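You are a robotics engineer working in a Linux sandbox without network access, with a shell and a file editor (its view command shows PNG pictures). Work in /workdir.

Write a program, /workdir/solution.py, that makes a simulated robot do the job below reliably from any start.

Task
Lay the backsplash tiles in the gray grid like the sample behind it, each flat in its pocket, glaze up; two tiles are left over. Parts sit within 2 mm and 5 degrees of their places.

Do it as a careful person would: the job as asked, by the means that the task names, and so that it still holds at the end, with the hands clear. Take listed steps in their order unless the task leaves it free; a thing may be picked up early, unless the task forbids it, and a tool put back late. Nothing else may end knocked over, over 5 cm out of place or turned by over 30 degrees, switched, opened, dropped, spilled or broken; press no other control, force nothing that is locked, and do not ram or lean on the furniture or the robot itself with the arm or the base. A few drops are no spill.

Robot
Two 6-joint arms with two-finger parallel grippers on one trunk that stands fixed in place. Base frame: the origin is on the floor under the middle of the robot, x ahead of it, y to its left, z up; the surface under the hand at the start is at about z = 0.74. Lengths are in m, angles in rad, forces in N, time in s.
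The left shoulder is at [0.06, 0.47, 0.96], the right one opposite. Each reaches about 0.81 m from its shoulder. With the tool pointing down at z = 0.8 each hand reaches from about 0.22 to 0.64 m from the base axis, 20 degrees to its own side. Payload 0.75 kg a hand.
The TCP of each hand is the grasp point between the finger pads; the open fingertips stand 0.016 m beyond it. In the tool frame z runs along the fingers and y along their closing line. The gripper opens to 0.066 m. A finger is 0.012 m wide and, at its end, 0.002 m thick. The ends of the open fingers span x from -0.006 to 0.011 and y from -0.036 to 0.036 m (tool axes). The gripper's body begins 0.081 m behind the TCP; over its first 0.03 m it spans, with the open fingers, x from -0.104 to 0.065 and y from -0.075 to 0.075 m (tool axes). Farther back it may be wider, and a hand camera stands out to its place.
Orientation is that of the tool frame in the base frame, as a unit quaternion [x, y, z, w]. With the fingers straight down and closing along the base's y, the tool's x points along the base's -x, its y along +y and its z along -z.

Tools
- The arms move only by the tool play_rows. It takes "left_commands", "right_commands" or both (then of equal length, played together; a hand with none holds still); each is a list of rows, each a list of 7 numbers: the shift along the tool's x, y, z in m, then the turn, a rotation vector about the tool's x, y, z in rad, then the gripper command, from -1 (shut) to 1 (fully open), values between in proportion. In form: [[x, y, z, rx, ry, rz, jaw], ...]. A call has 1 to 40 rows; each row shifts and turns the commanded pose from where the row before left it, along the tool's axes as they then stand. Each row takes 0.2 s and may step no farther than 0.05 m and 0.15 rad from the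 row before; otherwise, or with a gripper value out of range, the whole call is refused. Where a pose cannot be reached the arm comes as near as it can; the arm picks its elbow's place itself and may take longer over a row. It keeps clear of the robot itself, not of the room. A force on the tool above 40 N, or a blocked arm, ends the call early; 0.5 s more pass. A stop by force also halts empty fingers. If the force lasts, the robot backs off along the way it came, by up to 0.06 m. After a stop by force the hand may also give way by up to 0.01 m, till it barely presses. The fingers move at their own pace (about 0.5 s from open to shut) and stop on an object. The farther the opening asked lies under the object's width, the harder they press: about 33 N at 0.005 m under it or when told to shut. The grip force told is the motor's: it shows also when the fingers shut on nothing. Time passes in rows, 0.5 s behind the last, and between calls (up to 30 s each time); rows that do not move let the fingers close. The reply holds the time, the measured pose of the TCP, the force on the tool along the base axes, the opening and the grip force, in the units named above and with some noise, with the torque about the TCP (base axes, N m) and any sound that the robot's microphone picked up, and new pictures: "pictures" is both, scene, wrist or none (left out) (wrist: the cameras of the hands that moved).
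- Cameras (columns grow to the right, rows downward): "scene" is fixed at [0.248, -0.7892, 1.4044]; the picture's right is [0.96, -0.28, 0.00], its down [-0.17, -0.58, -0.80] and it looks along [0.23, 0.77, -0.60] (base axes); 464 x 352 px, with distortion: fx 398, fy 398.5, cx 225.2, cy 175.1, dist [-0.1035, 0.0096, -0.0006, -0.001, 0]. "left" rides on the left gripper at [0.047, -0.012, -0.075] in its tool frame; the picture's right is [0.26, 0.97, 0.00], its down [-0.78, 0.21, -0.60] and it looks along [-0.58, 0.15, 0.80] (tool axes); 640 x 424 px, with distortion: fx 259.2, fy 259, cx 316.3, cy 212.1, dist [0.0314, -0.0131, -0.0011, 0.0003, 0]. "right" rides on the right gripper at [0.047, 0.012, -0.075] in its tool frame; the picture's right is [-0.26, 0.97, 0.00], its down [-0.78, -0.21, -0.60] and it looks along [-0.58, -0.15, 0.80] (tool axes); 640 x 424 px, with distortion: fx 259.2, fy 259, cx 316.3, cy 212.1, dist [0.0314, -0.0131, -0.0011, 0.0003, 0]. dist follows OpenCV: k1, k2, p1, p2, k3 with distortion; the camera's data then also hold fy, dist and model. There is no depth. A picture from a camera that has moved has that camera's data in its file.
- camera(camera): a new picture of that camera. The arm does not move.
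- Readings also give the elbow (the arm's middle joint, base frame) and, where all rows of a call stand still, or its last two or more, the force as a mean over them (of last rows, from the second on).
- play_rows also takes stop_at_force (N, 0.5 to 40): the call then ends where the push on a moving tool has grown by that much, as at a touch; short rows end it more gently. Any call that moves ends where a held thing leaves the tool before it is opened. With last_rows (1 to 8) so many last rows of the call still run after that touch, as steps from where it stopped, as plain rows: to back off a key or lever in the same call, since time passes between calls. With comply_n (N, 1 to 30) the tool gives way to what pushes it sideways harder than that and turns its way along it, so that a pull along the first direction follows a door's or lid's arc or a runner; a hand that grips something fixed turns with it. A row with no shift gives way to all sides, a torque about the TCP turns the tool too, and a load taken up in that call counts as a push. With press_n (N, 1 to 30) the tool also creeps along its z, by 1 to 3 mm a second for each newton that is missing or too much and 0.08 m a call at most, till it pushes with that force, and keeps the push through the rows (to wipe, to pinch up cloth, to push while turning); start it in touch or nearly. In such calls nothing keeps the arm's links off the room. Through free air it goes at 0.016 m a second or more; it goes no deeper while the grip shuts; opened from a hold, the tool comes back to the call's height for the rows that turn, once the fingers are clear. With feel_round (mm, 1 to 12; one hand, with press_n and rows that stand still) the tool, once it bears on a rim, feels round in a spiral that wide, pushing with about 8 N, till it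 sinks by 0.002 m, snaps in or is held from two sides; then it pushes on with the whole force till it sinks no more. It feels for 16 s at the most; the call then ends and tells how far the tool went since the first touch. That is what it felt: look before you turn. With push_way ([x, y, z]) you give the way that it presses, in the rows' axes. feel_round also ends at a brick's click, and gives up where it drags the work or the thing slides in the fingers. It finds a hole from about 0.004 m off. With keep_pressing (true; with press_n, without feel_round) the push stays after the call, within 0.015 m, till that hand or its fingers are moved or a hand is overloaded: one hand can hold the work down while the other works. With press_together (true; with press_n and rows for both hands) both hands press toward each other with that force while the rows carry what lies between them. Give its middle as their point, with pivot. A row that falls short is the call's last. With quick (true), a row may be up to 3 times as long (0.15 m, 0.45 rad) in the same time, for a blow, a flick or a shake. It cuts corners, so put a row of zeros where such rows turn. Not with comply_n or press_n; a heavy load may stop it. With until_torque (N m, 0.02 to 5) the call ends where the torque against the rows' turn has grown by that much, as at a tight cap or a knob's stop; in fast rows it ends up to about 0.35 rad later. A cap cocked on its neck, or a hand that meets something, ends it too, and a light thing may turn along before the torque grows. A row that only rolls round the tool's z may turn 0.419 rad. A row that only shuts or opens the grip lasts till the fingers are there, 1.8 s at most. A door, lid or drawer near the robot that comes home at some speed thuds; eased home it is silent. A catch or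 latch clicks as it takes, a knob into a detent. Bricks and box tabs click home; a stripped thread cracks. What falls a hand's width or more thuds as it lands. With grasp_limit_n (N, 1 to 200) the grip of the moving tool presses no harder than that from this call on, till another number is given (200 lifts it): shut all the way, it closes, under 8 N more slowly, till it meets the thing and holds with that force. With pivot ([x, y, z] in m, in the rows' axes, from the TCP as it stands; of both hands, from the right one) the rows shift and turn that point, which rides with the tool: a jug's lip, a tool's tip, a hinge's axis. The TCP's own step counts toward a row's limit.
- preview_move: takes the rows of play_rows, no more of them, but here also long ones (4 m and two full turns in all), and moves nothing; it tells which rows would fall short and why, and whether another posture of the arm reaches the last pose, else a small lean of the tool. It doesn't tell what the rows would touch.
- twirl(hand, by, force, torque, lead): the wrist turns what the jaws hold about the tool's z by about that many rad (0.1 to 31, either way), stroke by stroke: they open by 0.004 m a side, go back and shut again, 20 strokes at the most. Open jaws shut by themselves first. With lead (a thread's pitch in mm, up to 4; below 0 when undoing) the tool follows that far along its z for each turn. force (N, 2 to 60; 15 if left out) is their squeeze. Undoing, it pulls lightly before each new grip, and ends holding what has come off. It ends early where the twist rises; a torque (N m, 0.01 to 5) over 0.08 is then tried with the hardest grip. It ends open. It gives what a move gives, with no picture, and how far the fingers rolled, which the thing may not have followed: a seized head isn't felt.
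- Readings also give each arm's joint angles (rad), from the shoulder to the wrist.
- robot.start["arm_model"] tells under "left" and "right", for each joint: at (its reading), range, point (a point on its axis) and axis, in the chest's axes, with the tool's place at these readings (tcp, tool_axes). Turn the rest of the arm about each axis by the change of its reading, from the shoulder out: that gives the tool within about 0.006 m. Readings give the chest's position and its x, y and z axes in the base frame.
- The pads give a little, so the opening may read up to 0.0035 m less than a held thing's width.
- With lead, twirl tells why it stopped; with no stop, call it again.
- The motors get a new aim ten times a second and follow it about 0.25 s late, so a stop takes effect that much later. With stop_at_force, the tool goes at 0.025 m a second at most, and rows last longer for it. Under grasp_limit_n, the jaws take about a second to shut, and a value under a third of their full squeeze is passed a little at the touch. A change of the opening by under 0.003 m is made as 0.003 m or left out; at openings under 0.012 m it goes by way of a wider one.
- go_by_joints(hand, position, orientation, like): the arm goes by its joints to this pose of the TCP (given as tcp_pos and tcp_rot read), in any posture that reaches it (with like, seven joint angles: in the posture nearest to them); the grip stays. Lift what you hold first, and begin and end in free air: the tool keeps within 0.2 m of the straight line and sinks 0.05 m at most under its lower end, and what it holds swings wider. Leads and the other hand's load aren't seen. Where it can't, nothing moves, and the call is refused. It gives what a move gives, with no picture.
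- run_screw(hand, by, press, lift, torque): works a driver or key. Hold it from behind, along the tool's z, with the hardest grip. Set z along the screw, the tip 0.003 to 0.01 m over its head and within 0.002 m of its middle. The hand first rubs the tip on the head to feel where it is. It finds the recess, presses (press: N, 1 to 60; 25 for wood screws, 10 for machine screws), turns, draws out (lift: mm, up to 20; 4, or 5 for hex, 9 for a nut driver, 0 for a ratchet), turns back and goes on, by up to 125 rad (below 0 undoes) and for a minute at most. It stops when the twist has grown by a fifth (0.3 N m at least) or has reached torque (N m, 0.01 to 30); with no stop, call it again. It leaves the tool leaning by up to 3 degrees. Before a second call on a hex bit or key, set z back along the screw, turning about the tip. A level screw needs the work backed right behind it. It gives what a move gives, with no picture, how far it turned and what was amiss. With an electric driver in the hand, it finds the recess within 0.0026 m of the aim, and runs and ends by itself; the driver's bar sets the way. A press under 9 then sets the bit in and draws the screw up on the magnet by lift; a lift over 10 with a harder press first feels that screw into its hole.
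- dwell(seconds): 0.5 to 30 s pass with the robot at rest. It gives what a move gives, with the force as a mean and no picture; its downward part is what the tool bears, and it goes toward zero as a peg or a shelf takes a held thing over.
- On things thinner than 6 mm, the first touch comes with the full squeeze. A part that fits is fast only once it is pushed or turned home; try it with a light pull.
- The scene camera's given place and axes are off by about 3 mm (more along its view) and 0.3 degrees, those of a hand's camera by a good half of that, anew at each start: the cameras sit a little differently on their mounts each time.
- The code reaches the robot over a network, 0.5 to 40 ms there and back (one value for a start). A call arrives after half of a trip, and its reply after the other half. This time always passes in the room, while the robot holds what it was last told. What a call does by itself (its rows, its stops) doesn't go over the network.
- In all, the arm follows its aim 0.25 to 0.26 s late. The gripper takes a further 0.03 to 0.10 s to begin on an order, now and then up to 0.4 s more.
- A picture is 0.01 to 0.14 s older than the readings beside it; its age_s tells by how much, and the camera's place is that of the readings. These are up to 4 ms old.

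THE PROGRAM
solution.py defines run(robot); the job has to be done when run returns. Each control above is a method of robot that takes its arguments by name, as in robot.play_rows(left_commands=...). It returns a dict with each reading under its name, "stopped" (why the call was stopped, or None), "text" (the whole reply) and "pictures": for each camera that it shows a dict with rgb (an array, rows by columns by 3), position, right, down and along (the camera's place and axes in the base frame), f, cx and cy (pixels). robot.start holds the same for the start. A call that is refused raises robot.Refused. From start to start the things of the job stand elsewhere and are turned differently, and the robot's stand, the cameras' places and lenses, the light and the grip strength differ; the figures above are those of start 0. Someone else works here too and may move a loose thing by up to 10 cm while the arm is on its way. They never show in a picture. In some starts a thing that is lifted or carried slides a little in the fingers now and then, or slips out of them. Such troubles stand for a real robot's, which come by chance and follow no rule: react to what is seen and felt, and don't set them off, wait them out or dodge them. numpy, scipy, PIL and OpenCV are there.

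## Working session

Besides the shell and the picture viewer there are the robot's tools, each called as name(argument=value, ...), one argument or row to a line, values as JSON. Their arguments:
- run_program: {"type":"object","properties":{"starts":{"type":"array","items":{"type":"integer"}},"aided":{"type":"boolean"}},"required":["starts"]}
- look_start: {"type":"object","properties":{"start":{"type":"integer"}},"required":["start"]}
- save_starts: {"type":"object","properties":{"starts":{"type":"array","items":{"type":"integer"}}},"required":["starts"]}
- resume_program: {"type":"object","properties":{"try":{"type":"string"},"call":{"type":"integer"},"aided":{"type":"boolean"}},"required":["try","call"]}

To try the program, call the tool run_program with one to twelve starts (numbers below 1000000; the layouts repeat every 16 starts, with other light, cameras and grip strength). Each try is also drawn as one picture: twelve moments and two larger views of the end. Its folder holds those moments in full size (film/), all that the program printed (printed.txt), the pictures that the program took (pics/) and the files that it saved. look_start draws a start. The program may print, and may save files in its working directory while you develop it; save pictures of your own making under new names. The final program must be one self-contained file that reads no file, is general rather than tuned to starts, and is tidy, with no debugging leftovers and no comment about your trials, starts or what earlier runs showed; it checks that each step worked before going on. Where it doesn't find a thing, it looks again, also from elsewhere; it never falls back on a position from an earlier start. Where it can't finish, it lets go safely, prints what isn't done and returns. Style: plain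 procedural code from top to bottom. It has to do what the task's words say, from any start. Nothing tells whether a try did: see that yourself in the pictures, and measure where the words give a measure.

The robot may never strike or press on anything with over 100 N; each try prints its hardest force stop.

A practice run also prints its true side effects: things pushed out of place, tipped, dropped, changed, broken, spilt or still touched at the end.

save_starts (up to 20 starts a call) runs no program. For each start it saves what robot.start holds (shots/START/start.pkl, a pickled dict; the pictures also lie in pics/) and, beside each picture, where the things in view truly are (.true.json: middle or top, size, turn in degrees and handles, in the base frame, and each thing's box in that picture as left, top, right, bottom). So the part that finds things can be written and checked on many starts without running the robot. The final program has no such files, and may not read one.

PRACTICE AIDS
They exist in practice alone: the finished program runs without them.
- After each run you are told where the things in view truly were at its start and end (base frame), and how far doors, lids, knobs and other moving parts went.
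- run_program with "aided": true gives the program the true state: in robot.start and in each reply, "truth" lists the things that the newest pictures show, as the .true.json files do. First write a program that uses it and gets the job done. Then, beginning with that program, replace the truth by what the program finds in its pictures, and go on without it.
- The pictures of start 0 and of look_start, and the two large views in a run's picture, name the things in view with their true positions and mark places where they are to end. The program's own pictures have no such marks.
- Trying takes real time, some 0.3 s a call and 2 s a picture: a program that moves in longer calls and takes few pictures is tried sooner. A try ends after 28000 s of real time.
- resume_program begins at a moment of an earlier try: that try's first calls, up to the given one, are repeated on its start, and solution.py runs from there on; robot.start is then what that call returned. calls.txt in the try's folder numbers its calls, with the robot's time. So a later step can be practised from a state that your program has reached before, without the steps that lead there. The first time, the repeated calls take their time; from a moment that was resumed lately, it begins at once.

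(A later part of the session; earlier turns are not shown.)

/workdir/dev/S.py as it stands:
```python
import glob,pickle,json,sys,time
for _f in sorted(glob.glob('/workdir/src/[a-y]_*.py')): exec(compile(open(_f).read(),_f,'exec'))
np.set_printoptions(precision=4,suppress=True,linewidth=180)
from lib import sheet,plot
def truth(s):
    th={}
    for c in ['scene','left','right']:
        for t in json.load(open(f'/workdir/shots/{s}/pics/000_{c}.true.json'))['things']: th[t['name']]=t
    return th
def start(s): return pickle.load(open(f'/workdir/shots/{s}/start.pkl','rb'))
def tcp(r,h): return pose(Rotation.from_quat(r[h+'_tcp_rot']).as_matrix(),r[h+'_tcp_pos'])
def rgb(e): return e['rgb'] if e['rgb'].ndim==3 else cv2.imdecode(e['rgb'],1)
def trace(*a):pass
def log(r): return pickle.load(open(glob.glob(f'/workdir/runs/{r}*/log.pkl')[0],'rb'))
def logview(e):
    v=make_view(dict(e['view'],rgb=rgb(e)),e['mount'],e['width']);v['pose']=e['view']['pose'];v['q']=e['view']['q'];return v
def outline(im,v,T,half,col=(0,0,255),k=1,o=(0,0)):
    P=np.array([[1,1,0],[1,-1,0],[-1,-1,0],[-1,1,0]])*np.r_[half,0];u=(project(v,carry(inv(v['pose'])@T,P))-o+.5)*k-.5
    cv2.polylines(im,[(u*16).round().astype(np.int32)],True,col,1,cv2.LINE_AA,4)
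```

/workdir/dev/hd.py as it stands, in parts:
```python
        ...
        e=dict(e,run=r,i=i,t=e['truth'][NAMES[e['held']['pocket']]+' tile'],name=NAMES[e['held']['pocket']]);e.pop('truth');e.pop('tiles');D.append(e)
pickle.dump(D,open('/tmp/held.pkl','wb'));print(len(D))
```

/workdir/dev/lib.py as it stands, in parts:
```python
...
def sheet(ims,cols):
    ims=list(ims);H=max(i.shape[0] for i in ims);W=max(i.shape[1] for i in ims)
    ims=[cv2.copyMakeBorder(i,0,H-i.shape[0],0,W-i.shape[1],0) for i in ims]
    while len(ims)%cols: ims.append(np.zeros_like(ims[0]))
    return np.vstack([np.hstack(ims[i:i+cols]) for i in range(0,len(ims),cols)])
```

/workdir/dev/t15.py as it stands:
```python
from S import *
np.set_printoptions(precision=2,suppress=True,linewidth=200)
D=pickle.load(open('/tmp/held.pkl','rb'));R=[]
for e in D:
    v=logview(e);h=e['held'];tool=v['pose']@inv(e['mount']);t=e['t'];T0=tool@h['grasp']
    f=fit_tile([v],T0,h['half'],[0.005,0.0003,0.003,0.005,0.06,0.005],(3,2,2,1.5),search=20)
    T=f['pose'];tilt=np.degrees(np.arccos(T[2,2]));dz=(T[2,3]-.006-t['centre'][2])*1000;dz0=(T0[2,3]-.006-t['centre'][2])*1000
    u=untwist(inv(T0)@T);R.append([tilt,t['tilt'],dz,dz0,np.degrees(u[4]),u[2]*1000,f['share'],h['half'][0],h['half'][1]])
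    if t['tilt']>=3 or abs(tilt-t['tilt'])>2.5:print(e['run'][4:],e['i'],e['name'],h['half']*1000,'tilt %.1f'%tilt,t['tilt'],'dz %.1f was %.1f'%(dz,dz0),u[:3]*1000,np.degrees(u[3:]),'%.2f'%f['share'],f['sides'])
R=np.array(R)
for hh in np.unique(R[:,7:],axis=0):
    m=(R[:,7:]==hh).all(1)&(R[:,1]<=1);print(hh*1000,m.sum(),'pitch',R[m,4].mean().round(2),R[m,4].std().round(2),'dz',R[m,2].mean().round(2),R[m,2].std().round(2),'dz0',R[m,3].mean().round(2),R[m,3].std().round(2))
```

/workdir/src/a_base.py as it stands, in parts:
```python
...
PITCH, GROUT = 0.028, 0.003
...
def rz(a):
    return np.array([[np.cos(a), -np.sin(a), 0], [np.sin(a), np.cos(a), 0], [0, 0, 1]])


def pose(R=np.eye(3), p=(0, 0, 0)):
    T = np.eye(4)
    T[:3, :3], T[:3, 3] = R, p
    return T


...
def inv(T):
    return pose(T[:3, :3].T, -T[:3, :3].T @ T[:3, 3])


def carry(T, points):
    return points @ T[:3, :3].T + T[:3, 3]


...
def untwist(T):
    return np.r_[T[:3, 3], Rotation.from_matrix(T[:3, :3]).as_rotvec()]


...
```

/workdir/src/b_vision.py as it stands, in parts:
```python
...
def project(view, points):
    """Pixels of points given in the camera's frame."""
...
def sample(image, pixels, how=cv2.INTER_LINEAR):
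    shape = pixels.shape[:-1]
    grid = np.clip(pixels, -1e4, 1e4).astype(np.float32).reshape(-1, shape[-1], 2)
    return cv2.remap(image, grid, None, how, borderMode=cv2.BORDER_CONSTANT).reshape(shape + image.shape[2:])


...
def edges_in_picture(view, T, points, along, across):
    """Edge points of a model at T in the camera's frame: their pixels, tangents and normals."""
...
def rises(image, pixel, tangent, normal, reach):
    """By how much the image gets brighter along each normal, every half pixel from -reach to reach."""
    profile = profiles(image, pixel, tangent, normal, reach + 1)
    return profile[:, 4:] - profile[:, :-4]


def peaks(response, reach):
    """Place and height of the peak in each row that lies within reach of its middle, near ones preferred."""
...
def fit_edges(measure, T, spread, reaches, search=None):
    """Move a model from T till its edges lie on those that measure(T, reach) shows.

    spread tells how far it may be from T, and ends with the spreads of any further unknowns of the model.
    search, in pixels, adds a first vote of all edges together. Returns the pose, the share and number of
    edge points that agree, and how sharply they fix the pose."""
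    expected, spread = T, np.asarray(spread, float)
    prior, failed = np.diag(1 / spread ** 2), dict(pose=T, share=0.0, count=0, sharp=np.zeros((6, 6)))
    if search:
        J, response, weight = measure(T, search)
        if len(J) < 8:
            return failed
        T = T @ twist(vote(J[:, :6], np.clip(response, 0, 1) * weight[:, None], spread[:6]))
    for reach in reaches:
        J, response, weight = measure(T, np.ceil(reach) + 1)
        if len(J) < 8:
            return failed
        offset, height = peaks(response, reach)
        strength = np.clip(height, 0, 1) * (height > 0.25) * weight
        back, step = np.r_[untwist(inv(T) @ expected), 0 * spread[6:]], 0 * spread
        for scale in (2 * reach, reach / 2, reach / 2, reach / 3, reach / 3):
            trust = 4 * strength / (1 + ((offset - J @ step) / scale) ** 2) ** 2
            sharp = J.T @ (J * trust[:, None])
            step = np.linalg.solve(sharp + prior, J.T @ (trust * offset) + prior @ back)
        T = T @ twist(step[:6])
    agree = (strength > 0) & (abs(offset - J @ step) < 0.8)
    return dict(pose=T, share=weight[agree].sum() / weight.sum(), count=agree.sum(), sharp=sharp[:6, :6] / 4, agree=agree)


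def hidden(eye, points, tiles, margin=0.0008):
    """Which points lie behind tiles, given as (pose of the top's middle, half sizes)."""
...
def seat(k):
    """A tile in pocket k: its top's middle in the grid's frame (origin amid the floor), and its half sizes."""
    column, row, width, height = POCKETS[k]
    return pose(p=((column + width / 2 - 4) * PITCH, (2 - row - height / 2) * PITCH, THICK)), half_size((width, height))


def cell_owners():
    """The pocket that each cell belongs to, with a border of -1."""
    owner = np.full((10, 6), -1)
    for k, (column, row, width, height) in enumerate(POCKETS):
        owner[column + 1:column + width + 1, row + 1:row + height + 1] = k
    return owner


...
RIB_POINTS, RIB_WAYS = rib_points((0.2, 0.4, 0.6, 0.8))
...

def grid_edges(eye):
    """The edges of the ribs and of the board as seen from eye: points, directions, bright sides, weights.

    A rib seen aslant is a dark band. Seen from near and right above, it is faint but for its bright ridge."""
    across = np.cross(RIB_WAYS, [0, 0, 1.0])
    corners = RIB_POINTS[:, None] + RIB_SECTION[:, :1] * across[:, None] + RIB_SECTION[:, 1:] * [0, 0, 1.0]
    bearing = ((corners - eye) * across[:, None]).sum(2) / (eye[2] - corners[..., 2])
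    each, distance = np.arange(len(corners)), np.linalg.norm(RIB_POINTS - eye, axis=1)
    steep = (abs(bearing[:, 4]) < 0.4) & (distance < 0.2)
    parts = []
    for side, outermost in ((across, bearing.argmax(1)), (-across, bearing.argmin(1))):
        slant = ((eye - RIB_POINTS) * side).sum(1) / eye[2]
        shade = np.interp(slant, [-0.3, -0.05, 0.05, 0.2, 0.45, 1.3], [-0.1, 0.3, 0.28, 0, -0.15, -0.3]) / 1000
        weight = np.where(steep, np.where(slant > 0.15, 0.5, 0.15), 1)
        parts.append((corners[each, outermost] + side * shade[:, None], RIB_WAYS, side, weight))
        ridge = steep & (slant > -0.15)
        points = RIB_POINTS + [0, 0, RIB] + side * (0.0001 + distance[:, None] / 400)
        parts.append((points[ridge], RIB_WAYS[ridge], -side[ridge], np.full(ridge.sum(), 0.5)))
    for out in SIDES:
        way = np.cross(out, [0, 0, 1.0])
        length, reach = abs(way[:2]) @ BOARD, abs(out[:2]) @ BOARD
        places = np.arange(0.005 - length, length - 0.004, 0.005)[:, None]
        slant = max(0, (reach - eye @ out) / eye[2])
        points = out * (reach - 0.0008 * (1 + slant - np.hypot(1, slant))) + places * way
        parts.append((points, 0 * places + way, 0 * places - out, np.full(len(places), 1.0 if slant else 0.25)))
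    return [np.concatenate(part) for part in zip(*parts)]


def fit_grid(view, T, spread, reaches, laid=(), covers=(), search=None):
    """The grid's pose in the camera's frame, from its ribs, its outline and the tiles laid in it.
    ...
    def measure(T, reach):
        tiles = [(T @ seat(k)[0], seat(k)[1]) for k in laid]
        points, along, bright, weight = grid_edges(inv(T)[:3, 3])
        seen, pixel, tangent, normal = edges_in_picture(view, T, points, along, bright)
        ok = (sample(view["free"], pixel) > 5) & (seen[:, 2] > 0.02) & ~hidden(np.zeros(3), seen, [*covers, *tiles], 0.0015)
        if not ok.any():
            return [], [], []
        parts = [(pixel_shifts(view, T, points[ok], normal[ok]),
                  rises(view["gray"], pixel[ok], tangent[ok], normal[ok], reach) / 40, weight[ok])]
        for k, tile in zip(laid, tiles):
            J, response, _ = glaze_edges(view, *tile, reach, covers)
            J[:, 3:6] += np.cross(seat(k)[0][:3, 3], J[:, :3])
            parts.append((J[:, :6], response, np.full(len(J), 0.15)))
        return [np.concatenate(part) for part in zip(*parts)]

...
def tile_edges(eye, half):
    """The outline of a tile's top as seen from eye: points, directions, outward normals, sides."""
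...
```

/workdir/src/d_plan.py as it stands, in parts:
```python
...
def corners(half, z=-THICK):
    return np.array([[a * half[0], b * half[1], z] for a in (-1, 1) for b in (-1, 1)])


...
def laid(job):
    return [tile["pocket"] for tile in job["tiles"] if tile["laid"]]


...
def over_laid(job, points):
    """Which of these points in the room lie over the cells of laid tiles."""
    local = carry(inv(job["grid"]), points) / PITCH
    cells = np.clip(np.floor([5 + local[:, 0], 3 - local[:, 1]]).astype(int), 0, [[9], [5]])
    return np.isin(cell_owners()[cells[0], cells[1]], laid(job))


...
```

```bash
cd /workdir/dev; sed -i 's/    f=fit_tile(\[v\],T0/    v["free"]=v["free"]+5\n    f=fit_tile([v],T0/' t15.py; python t15.py | cut -c1-170
```

```text
start2 90 short black [12.5 26.5] tilt 3.6 1 dz 0.3 was 0.6 [ 0.08  0.02 -0.36] [ 0.01 -4.21  0.16] 0.82 [0.9  0.86 1.   0.43]
start5 73 small cream [12.5 12.5] tilt 0.4 3 dz 3.5 was 3.6 [ 0.86 -0.17 -0.04] [-0.   -0.56 -0.02] 0.79 [1.   0.86 1.   0.29]
start5 74 small cream [12.5 12.5] tilt 0.4 3 dz 3.3 was 3.1 [ 0.81 -0.21  0.24] [-0.01 -0.92  0.03] 0.79 [1.   0.86 1.   0.29]
start5 86 short white [12.5 26.5] tilt 1.5 3 dz 1.3 was 2.8 [ 0.36  0.03 -1.47] [-0.05  1.36 -0.01] 0.82 [1.   0.86 1.   0.29]
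start7 23 small yellow [12.5 12.5] tilt 2.7 0 dz 0.8 was 0.7 [-0.06 -0.16  0.1 ] [-0.   -2.64 -0.02] 0.75 [1.   0.14 1.   0.86]
start7 24 small yellow [12.5 12.5] tilt 2.9 0 dz 0.0 was 0.3 [ 0.09 -0.31 -0.27] [-0.   -2.49 -0.  ] 0.79 [1.   0.29 1.   0.86]
start7 101 short black [12.5 26.5] tilt 2.9 0 dz 0.1 was 0.3 [ 0.21  0.25 -0.26] [-0.    2.55  0.09] 0.85 [1.   0.29 1.   1.  ]
start8 46 short brown [12.5 26.5] tilt 1.2 4 dz 0.1 was 5.0 [ 0.5  -0.33 -4.89] [-0.02  0.94  0.18] 0.85 [1.  1.  0.5 1. ]
start8 47 short brown [12.5 26.5] tilt 1.5 4 dz 0.1 was 4.9 [ 0.47 -0.29 -4.85] [-0.02  1.13  0.09] 0.94 [1.   0.86 0.9  1.  ]
start8 48 short brown [12.5 26.5] tilt 1.8 4 dz -0.0 was 4.7 [ 0.47 -0.24 -4.78] [-0.02  1.56  0.08] 0.97 [1.  1.  0.9 1. ]
start8 49 short brown [12.5 26.5] tilt 0.8 4 dz -0.3 was 4.6 [ 0.47 -0.32 -4.83] [-0.02  0.67  0.16] 0.97 [1.  1.  0.9 1. ]
start8 50 short brown [12.5 26.5] tilt 1.0 4 dz -0.4 was 4.5 [ 0.47 -0.31 -4.91] [-0.01  0.75  0.16] 0.94 [1.  1.  0.8 1. ]
start8 51 short brown [12.5 26.5] tilt 0.5 4 dz -0.3 was 4.4 [ 0.41 -0.32 -4.72] [-0.03 -0.07  0.13] 0.94 [1.  1.  0.8 1. ]
start8 62 square teal [26.5 26.5] tilt 5.5 5 dz -0.2 was 4.0 [-0.13 -0.38 -4.18] [-0.07  5.23  0.1 ] 0.97 [1.  0.9 1.  1. ]
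start8 72 square white [26.5 26.5] tilt 3.6 4 dz 0.2 was 3.4 [ 0.53  0.04 -3.19] [0.05 3.29 0.1 ] 0.93 [1.  0.7 1.  1. ]
start8 81 square black [26.5 26.5] tilt 2.3 3 dz 0.9 was 1.7 [ 0.21 -0.08 -0.84] [-0.02  1.96 -0.01] 0.80 [0.7 0.7 1.  0.8]
start8 118 short black [12.5 26.5] tilt 2.7 0 dz 0.8 was 2.1 [-0.43  0.01 -1.28] [-0.   -2.18 -0.17] 0.74 [1.   1.   0.5  0.43]
start8 169 long brown [40.5 12.5] tilt 2.6 0 dz -0.3 was 3.1 [ 1.24  0.1  -3.38] [0.   2.8  0.21] 0.95 [1.   1.   1.   0.85]
start10 104 large cream [40.5 26.5] tilt 2.9 0 dz 1.4 was 0.5 [-0.92 -0.06  0.94] [-0.05 -3.44  0.02] 0.83 [1.   0.54 1.   0.85]
start10 122 long brown [40.5 12.5] tilt 2.7 0 dz 0.8 was 0.2 [ 1.24 -0.22  0.57] [ 0.02  2.38 -0.04] 0.88 [1.   0.77 1.   0.85]
start11 72 short black [26.5 12.5] tilt 4.0 0 dz 3.7 was 0.3 [1.49 0.32 3.34] [ 0.01  3.95 -0.06] 0.71 [1.  0.5 1.  0.5]
start13 29 short teal [26.5 12.5] tilt 2.0 3 dz 0.8 was 3.3 [-0.85 -0.01 -2.54] [-0.01  1.58 -0.01] 0.94 [1.  0.8 1.  1. ]
start13 30 short teal [26.5 12.5] tilt 0.3 3 dz 1.1 was 3.4 [-1.    0.08 -2.36] [-0.01  0.25  0.2 ] 0.82 [1.  0.5 1.  0.9]
start13 84 short black [26.5 12.5] tilt 2.7 3 dz 2.5 was 5.4 [ 1.1   0.27 -2.93] [0.03 3.12 0.02] 0.74 [1.   0.6  0.71 0.7 ]
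start14 39 small teal [12.5 12.5] tilt 1.8 4 dz 2.0 was 2.1 [ 0.48 -0.31 -0.09] [-0.03  1.54 -0.01] 0.79 [1.   0.57 1.   0.57]
start14 40 small teal [12.5 12.5] tilt 1.0 4 dz -0.1 was 2.6 [ 0.16  0.19 -2.63] [-0.   -1.17  0.01] 0.86 [1.   1.   0.86 0.57]
start14 41 small teal [12.5 12.5] tilt 0.5 4 dz 0.4 was 2.3 [ 0.05  0.   -1.91] [-0.   -0.49 -0.01] 0.82 [1.   1.   1.   0.29]
start14 46 short brown [12.5 26.5] tilt 1.9 4 dz -0.1 was 2.8 [ 1.06 -0.04 -2.98] [0.04 1.78 0.11] 0.88 [1.   0.43 1.   1.  ]
start14 81 small cream [12.5 12.5] tilt 0.7 4 dz 1.6 was 3.2 [ 0.22  0.19 -1.58] [0.02 0.75 0.04] 0.79 [1.   0.29 1.   0.86]
start14 93 short black [12.5 26.5] tilt 2.5 0 dz -0.0 was 1.0 [ 0.11  0.12 -1.08] [ 0.01 -2.77  0.18] 0.82 [1.   0.71 0.7  0.86]
start15 49 long brown [40.5 12.5] tilt 3.3 0 dz 1.1 was 3.2 [ 1.02  0.09 -2.06] [0.   3.35 0.11] 0.85 [1.   1.   1.   0.54]
start15 55 square teal [26.5 26.5] tilt 3.8 4 dz 1.5 was 3.0 [ 0.97 -0.06 -1.5 ] [-0.02  3.72 -0.12] 0.93 [1.  1.  1.  0.7]
start15 56 square teal [26.5 26.5] tilt 0.1 3 dz 0.8 was 2.6 [ 0.63  0.33 -1.86] [ 0.02  0.96 -0.05] 0.90 [1.  0.7 1.  0.9]
[12.5 12.5] 75 pitch -0.55 0.92 dz 1.52 0.86 dz0 0.55 0.76
[12.5 26.5] 39 pitch -0.21 1.57 dz 0.58 0.82 dz0 0.97 0.79
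[26.5 12.5] 44 pitch -0.04 1.13 dz 1.43 0.65 dz0 0.71 0.79
[26.5 26.5] 80 pitch -0.26 0.76 dz 1.37 0.58 dz0 1.03 1.17
[40.5 12.5] 39 pitch 0.57 1.38 dz 1.01 0.48 dz0 0.74 1.39
[40.5 26.5] 28 pitch -0.43 0.84 dz 1.38 0.49 dz0 0.88 0.52
```

```bash
cd /workdir/dev; cat > t16.py <<'E'
from S import *
D={(e['run'][9:],e['i']):e for e in pickle.load(open('/tmp/held.pkl','rb'))}
ims=[]
for key in eval(sys.argv[1]):
    e=D[(str(key[0]),key[1])];v=logview(e);h=e['held'];tool=v['pose']@inv(e['mount']);T0=tool@h['grasp']
    c=project(v,(inv(v['pose'])@T0)[None,:3,3])[0];r=int(max(h['half'])*3300+8);k=440/(2*r)
    o=(c-r).astype(int);im=rgb(e)[max(o[1],0):o[1]+2*r,o[0]:o[0]+2*r,::-1];o[1]=max(o[1],0)
    im=cv2.resize((255*(im/255)**0.8).astype(np.uint8),None,fx=k,fy=k,interpolation=cv2.INTER_CUBIC);im=np.ascontiguousarray(np.pad(im,((0,450-im.shape[0]),(0,450-im.shape[1]),(0,0))))
    P=tile_edges((inv(T0)@v['pose'])[:3,3],h['half'])[0];u=(project(v,carry(inv(v['pose'])@T0,P))-o+.5)*k-.5
    for p in u:cv2.circle(im,tuple((p*16).astype(int).tolist()),20,(0,0,255),-1,cv2.LINE_AA,4)
    cv2.putText(im,str(key),(3,440),0,.5,(0,255,255));ims.append(im)
cv2.imwrite('m.png',sheet(ims,3))
E
python t16.py "[(5,73),(8,47),(11,72),(15,49),(14,81),(7,23)]"
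```

```text
(no output)
```

View /workdir/dev/m.png

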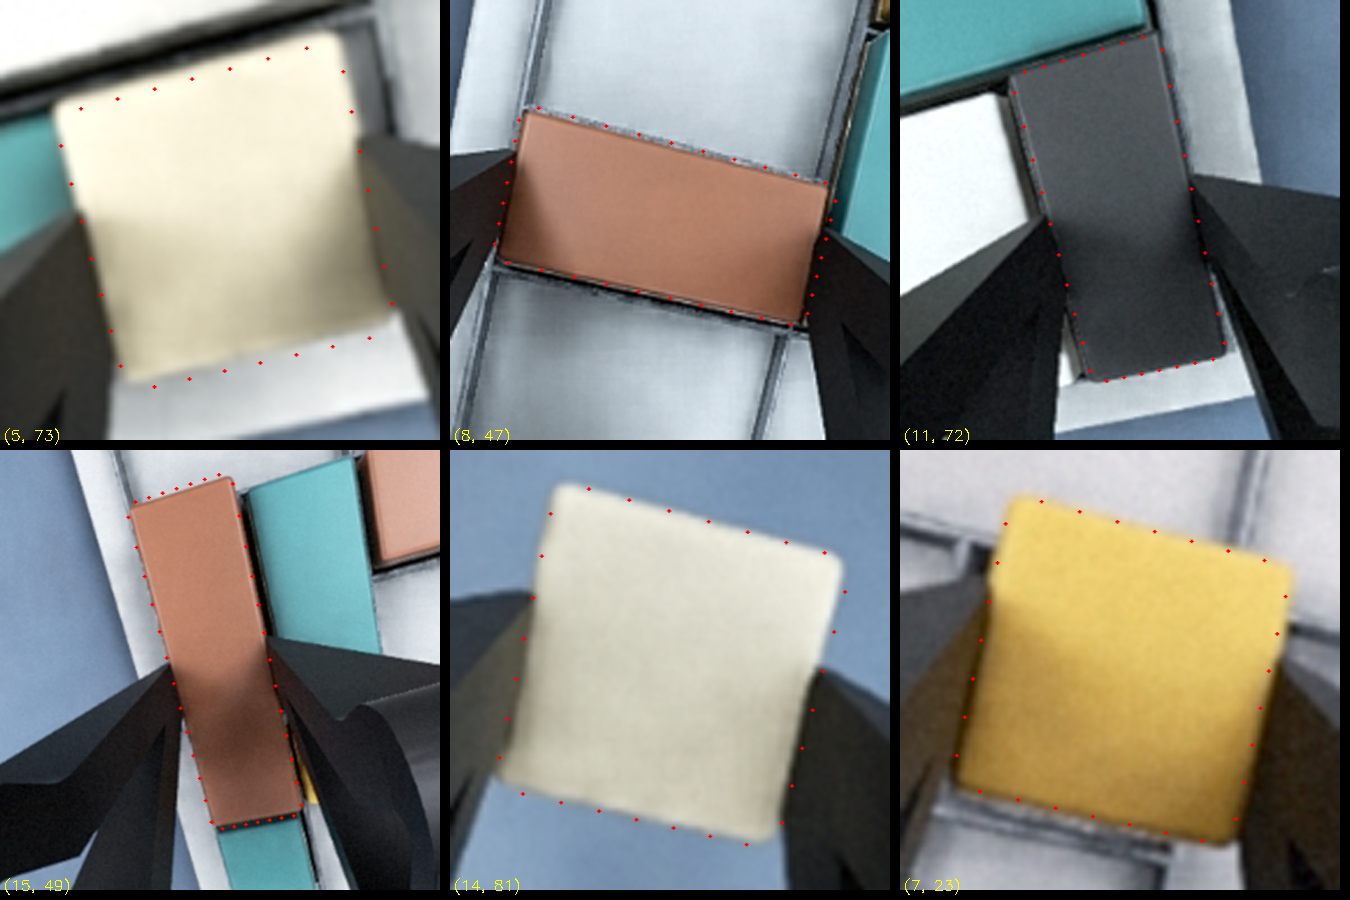

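```bash
cd /workdir/dev; cat > t17.py <<'E'
from S import *
ims=[]
for r,i in eval(sys.argv[1]):
    L=log(r);e=L[i];v=logview(e);eye=inv(v['pose']);cov=[]
    if e['held']:h=L[i+1]['held'] or e['held'];cov=[(inv(e['mount'])@h['part'],h['half'])]
    f=fit_grid(v,eye@e['G'],[.004,.004,.0024,.003,.003,.012],(2,1.5,1.5),e['laid'],cov,26);T=f['pose']
    tiles=[(T@seat(k)[0],seat(k)[1]) for k in e['laid']]
    points,along,bright,weight=grid_edges(inv(T)[:3,3]);seen,pixel,tangent,normal=edges_in_picture(v,T,points,along,bright)
    ok=(sample(v['free'],pixel)>5)&(seen[:,2]>.02)&~hidden(np.zeros(3),seen,[*cov,*tiles],.0015)
    off,hh=peaks(rises(v['gray'],pixel[ok],tangent[ok],normal[ok],3)/40,1.5);ag=(hh>.25)&(abs(off)<.8)
    im=cv2.resize(rgb(e)[:260,:,::-1],None,fx=2,fy=2,interpolation=cv2.INTER_CUBIC)
    for p,a,w in zip(pixel[ok],ag,weight[ok]):cv2.circle(im,tuple(((p*2+.5)*16).astype(int).tolist()),int(20+20*w),(0,200,0) if a else (0,0,255),-1,cv2.LINE_AA,4)
    print(r,i,f['count'],f['share']);ims.append(im)
cv2.imwrite('m.png',sheet(ims,1))
E
python t17.py "[('016_start8',93),('016_start8',163)]"; cd ../runs; cat 016_start*/trace.txt | grep "] grid [0-9]" | awk '$6<0.74{print FILENAME,$0}' | wc -l;  cat 016_start*/trace.txt | grep -c "] grid [0-9]"; grep "] grid [0-9]" 016_start{2,5,7,10,11,13,14,15}/trace.txt | awk '$6<0.72' | cut -c1-120
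```

```text
016_start8 93 126 0.6144130757800892
016_start8 163 139 0.6291913214990138
53
533
016_start2/trace.txt:[78 p22] grid 26 144 0.53 [  8.18   1.96   0.32  -3.18   2.58 -32.63]
016_start2/trace.txt:[544 p85] grid 26 144 0.71 [-0.39 -0.47  1.2   0.8   0.49  4.52]
016_start2/trace.txt:[549 p86] grid 12 122 0.7 [ 0.2  -0.06 -0.15  1.11  0.57 -0.17]
016_start5/trace.txt:[395 p74] grid 26 127 0.68 [-0.42 -1.09  1.38  0.77  0.19  3.2 ]
016_start5/trace.txt:[402 p75] grid 12 109 0.67 [-0.09 -0.02  0.01  0.69  0.6   1.48]
016_start10/trace.txt:[657 p114] grid 26 131 0.6 [-0.08 -0.17  1.12 -0.19 -0.15  0.88]
016_start10/trace.txt:[665 p116] grid 26 142 0.67 [-0.32 -0.27  1.06 -0.21  0.85 -3.17]
016_start10/trace.txt:[672 p117] grid 12 140 0.63 [-0.13 -0.12  0.08 -0.63 -0.08 -0.31]
016_start10/trace.txt:[672 p117] grid 26 141 0.63 [-0.13 -0.1   1.15 -0.64  0.48 -0.81]
016_start10/trace.txt:[700 p121] grid 26 132 0.62 [-0.14  0.    1.27  0.09  0.89  4.26]
016_start10/trace.txt:[711 p124] grid 12 149 0.7 [ 0.05 -0.25 -0.02  0.14 -1.51  0.16]
016_start10/trace.txt:[722 p125] grid 12 150 0.66 [ 0.01 -0.11 -0.08 -0.34  0.36 -1.99]
016_start10/trace.txt:[730 p126] grid 12 143 0.67 [-0.    0.25  0.03 -0.5   0.33 -0.31]
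016_start11/trace.txt:[487 p88] grid 26 186 0.66 [ 0.03  0.28  1.08  0.74 -1.84  2.74]
016_start13/trace.txt:[470 p82] grid 26 112 0.66 [-0.59 -0.33  1.52 -0.37  0.33 -0.68]
016_start14/trace.txt:[490 p85] grid 26 144 0.67 [ 0.16  0.16  0.36 -0.95  1.63  3.65]
016_start14/trace.txt:[497 p86] grid 12 131 0.67 [-0.16 -0.08 -0.18 -0.67  0.72 -0.72]
016_start14/trace.txt:[510 p87] grid 12 128 0.67 [-0.01  0.02 -0.22  0.05 -0.    1.23]
016_start14/trace.txt:[822 p130] grid 26 122 0.59 [ 0.14 -0.34  0.01  0.04  1.02 -0.49]
```

View /workdir/dev/m.png

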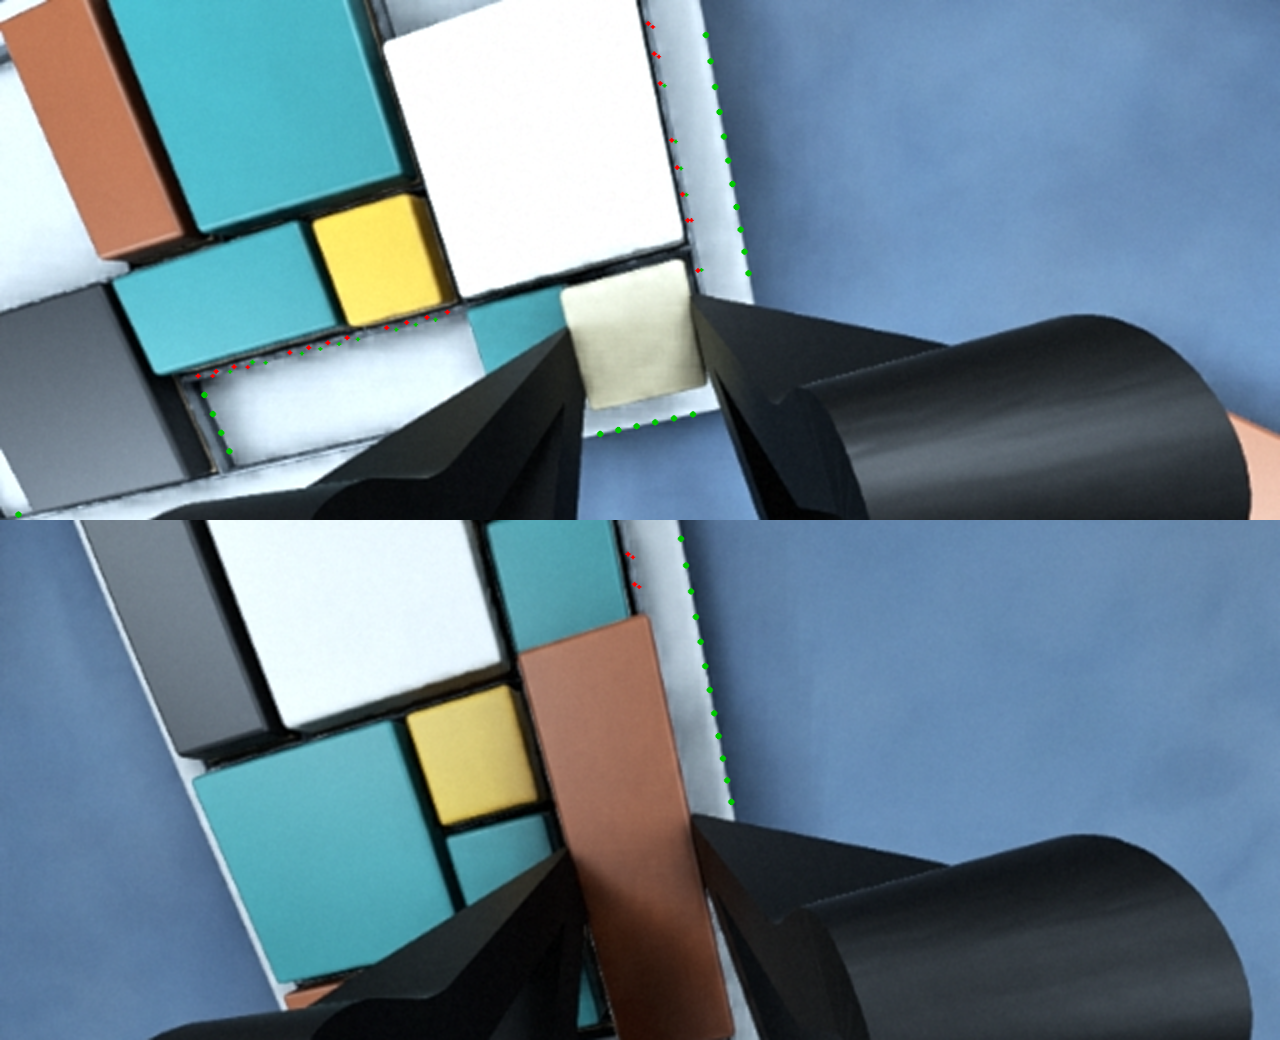

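```bash
cd /workdir; python - <<'E'
def sub(f,a,b):
    s=open(f).read();assert s.count(a)==1,(f,a,s.count(a));open(f,'w').write(s.replace(a,b))
sub('src/b_vision.py','''def grid_edges(eye):''','''def owners_at(points):
    """The pockets whose cells lie under these points of the grid's frame, or -1."""
    cells = np.clip(np.floor([5 + points[:, 0] / PITCH, 3 - points[:, 1] / PITCH]).astype(int), 0, [[9], [5]])
    return cell_owners()[cells[0], cells[1]]


def grid_edges(eye, laid):''')
sub('src/b_vision.py','''    A rib seen aslant is a dark band. Seen from near and right above, it is faint but for its bright ridge."""''','''    A rib seen aslant is a dark band. Seen from near and right above, it is faint but for its bright ridge,
    and lost in the shade of a tile beside it."""''')
sub('src/b_vision.py','''    parts = []
    for side, outermost''','''    shaded, parts = sum(np.isin(owners_at(RIB_POINTS + 0.005 * side), laid) for side in (across, -across)) > 0, []
    for side, outermost''')
sub('src/b_vision.py','''        parts.append((corners[each, outermost] + side * shade[:, None], RIB_WAYS, side, weight))
        ridge = steep & (slant > -0.15)
''','''        shown = ~shaded | ~steep & ~np.isin(owners_at(RIB_POINTS + 0.005 * side), laid)
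        parts.append(((corners[each, outermost] + side * shade[:, None])[shown], RIB_WAYS[shown], side[shown], weight[shown]))
        ridge = steep & (slant > -0.15) & ~shaded
''')
sub('src/b_vision.py','grid_edges(inv(T)[:3, 3])','grid_edges(inv(T)[:3, 3], laid)')
sub('src/d_plan.py','''    local = carry(inv(job["grid"]), points) / PITCH
    cells = np.clip(np.floor([5 + local[:, 0], 3 - local[:, 1]]).astype(int), 0, [[9], [5]])
    return np.isin(cell_owners()[cells[0], cells[1]], laid(job))
''','''    return np.isin(owners_at(carry(inv(job["grid"]), points)), laid(job))
''')
E
cd dev; cat > t18.py <<'E'
from S import *
np.set_printoptions(precision=2,suppress=True,linewidth=200)
rng=np.random.default_rng(0);R=[];F=[]
NAMES=['large cream','short brown','square teal','short black','square white','short white','square black','short teal','small yellow','long brown','small teal','small cream']
for r in sys.argv[1:]:
  L=log(r)
  for i,e in enumerate(L[:-1]):
    if e['fn']!='sight_pocket':continue
    v=logview(e);eye=inv(v['pose']);h=L[i+1]['held'] or e['held'];cov=[(inv(e['mount'])@h['part'],h['half'])];G=L[i+1]['G']
    f=fit_grid(v,eye@G,[.004,.004,.0024,.003,.003,.012],(2,1.5,1.5),e['laid'],cov,26)
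    u=untwist(inv(G)@v['pose']@f['pose']);C=np.linalg.inv(f['sharp']+np.diag(1/np.array([.004,.004,.0024,.003,.003,.012])**2))
    R.append([len(e['laid']),f['count'],f['share'],*u[:3]*1000,u[5]*1000,*np.sqrt(np.diag(C))[[0,1,5]]*1000])
    if f['share']<.72 or f['count']<45 or abs(u[:2]).max()>.0007:print(r,i,np.array(R[-1]))
    d=rng.normal(size=2);d*=rng.uniform(.015,.06)/np.linalg.norm(d)
    if i%3==0:d=np.array([[.028,0],[0,.028],[-.028,0],[0,-.028]][rng.integers(4)])
    f=fit_grid(v,eye@G@pose(rz(rng.normal()*.02),(*d,0)),[.004,.004,.0024,.003,.003,.012],(2,1.5,1.5),e['laid'],cov,26);F.append([len(e['laid']),f['count'],f['share'],*d*1000])
R=np.array(R);F=np.array(F);print(len(R),np.percentile(R[:,2],[0,2,10,50]),np.percentile(R[:,1],[0,2,10,50]),R[:,3:7].std(0),np.percentile(R[:,7:],[50,98],axis=0));print(F[np.argsort(-F[:,2])[:12]])
E
python t18.py 016_start{2,5,7,8,10,11,13,14,15}
```

```text
016_start2 40 [  3.   165.     0.96  -0.01   1.52   0.76   0.51   0.14   0.1    1.18]
016_start5 21 [  0.   301.     0.95   1.35   0.12   0.85  -1.9    0.09   0.07   0.84]
016_start7 50 [ 4.   88.    0.93  0.97  0.06  0.37 -2.44  0.23  0.13  1.9 ]
016_start7 51 [  4.   121.     0.92   0.95  -0.08   0.42  -1.73   0.23   0.11   1.57]
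016_start7 52 [  4.   123.     0.93   0.97  -0.08   0.38  -1.54   0.23   0.1    1.48]
016_start7 53 [  4.   110.     0.9    0.92  -0.1    0.26  -1.69   0.24   0.1    1.55]
016_start7 54 [  4.   108.     0.9    0.93  -0.1    0.54  -1.71   0.24   0.11   1.56]
016_start7 55 [  4.   110.     0.89   0.89  -0.11   0.53  -1.54   0.23   0.11   1.54]
016_start7 67 [  5.   191.     0.79  -1.13   0.13   0.53  -0.68   0.2    0.07   0.77]
016_start8 93 [  7.   113.     0.71  -0.47   0.25   0.5    1.96   0.12   0.15   1.74]
016_start8 96 [  7.   107.     0.71   0.17   0.29   0.29  -1.44   0.12   0.15   1.86]
016_start8 105 [  7.   115.     0.71  -0.48   0.23   0.53   1.26   0.13   0.15   1.74]
016_start8 109 [ 7.   94.    0.71  0.05  0.12  0.27  2.6   0.12  0.16  1.92]
016_start8 113 [  7.   123.     0.72   0.01   0.04   0.14  -0.39   0.12   0.17   2.1 ]
016_start8 114 [ 7.   90.    0.7  -0.61  0.09  0.46  0.28  0.12  0.18  1.99]
016_start8 150 [10.   27.    0.1   1.85  7.48  3.81  8.11  0.44  0.57 10.77]
016_start8 165 [ 11.   124.     0.71  -0.48   0.38   0.89   1.46   0.25   0.18   3.1 ]
016_start8 167 [ 11.   135.     0.7   -0.19   0.49   0.87   2.31   0.23   0.18   2.93]
016_start8 174 [ 11.   125.     0.66  -0.07  -0.05   0.74   3.13   0.2    0.16   2.98]
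016_start8 179 [ 11.   130.     0.69   0.45  -0.02   0.66   1.48   0.2    0.16   2.86]
016_start10 102 [10.   35.    0.88  0.24  0.38  0.03  0.35  0.27  0.23  6.22]
016_start10 104 [10.   40.    0.9  -0.    0.   -0.08  0.11  0.27  0.22  6.27]
016_start10 113 [ 11.   129.     0.7   -0.08  -0.17   1.12   0.88   0.23   0.18   3.33]
016_start10 116 [ 11.   137.     0.7   -0.15  -0.12   1.14  -0.23   0.2    0.16   3.3 ]
016_start10 120 [ 11.   130.     0.7   -0.14   0.     1.26   4.31   0.23   0.18   3.28]
016_start10 124 [ 11.   140.     0.71   0.01  -0.31   1.03   7.65   0.21   0.17   3.42]
016_start10 125 [ 11.   134.     0.69  -0.02  -0.28   1.05   8.11   0.21   0.17   3.46]
016_start11 22 [  0.   242.     0.96  -0.73  -0.14   0.4   -3.2    0.1    0.08   1.07]
016_start13 83 [  9.   108.     0.69   0.28   0.21   1.32  -4.23   0.28   0.31   5.06]
296 [0.1  0.7  0.76 0.88] [ 27.   54.8  77.  136. ] [0.23 0.45 0.43 1.28] [[0.14 0.12 1.49]
 [0.31 0.3  4.23]]
[[  9.   126.     0.8  -20.96  -2.81]
 [ 10.    27.     0.77  14.91   4.58]
 [  7.   109.     0.76 -28.     0.  ]
 [ 11.    73.     0.76 -28.     0.  ]
 [  5.   120.     0.75 -18.25   3.46]
 [  1.   141.     0.74 -28.     0.  ]
 [  8.    48.     0.7  -17.15  -8.12]
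 [  1.   156.     0.7  -52.17   8.47]
 [  1.   137.     0.69  28.     0.  ]
 [  7.    93.     0.68 -28.02   6.63]
 [  1.   125.     0.68  28.     0.  ]
 [  7.    33.     0.67  44.56  -1.68]]
```

```bash
cd /workdir; python - <<'E'
def sub(f,a,b):
    s=open(f).read();assert s.count(a)==1,(f,a,s.count(a));open(f,'w').write(s.replace(a,b))
sub('src/b_vision.py','''    agree = (strength > 0) & (abs(offset - J @ step) < 0.8)
    return dict(pose=T, share=weight[agree].sum() / weight.sum(), count=agree.sum(), sharp=sharp[:6, :6] / 4, agree=agree)
''','''    agree = (strength > 0) & (abs(offset - J @ step) < 0.8 / np.sqrt(np.minimum(weight, 1)))
    crosswise = abs(J[:, 0]) > abs(J[:, 1])
    return dict(pose=T, share=weight[agree].sum() / weight.sum(), count=agree.sum(), sharp=sharp[:6, :6] / 4, agree=agree,
                least=min(weight[agree & part].sum() / (weight[part].sum() + 0.3) for part in (crosswise, ~crosswise)))
''')
sub('src/b_vision.py','dict(pose=T, share=0.0, count=0,','dict(pose=T, share=0.0, least=0.0, count=0,')
E
cd dev; sed -i "s/f\['share'\]/f['least']/g; s/ or abs(u\[:2\]).max()>.0007//; s/<.72/<.7/" t18.py; python t18.py 016_start{2,5,7,8,10,11,13,14,15}; grep "over\|blocked\|landed" ../runs/016_start7/trace.txt | awk -F'[p\\]]' '$2>=50 && $2<=57' | cut -c1-60,130-220
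```

```text
016_start7 67 [  5.   261.     0.67  -1.13   0.13   0.53  -0.68   0.2    0.07   0.77]
016_start8 150 [10.   53.    0.09  1.85  7.48  3.81  8.11  0.44  0.57 10.77]
016_start10 102 [10.   44.    0.92  0.24  0.38  0.03  0.35  0.27  0.23  6.22]
016_start14 127 [ 11.   131.     0.66   0.01   0.01   0.1   -0.17   0.27   0.1    1.58]
296 [0.09 0.74 0.83 0.92] [ 44.   66.  100.  184.5] [0.23 0.45 0.43 1.28] [[0.14 0.12 1.49]
 [0.31 0.3  4.23]]
[[  7.   148.     0.74 -28.     0.  ]
 [  1.   156.     0.62 -52.17   8.47]
 [  4.    97.     0.6   14.92  -7.74]
 [  1.   145.     0.56 -28.     0.  ]
 [  9.   157.     0.53 -20.96  -2.81]
 [  7.    47.     0.5  -15.43  -3.38]
 [  4.    64.     0.46 -48.89  -1.09]
 [ 11.    87.     0.45  28.     0.  ]
 [ 11.    46.     0.44 -36.92  -9.9 ]
 [  0.   136.     0.41 -13.57  -6.68]
 [ 11.    84.     0.41 -28.     0.  ]
 [  4.    87.     0.4   55.03  -1.32]]
[268 p52] over 0 1 [-0.6   0.65 -7.3  -3.3  -0.18  4.04] [ 0,  7. ]), (0.0), 1)
[271 p52] blocked [-1.3   1.26 -4.04  0.47  0.96  8.54] ('TR
[278 p53] over 1 1 [-0.76  1.06 -7.17 -1.58  0.14 -0.44] [ 0,  7. ]), (0.0), 1)
[281 p53] blocked [-0.79  1.05 -3.94 -5.75  1.7  -1.  ] ('TR
[295 p54] over 2 1 [ -2.35   3.34 -11.09  -0.8    0.02  -4.0,  4.1, 11. ]), (0.0), 1)
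[298 p54] blocked [-1.26  1.58 -4.31 -9.92 -5.03 -2.73] ('TR
[301 p55] over 3 1 [-0.44  0.88 -6.53 -3.59 -5.59 -1.52] [ 0,  6. ]), (0.0), 1)
[304 p55] blocked [-1.03  0.78 -4.01 -7.49 -6.84 -4.62] ('TR
[315 p56] over 4 1 [-0.5   0.81 -7.69 -3.37 -0.65 -1.97] [ 0,  8. ]), (0.0), 1)
[318 p56] landed [ 0.13 -0.21 -2.94 -9.17 -3.15 -2.92] ('TRU
```

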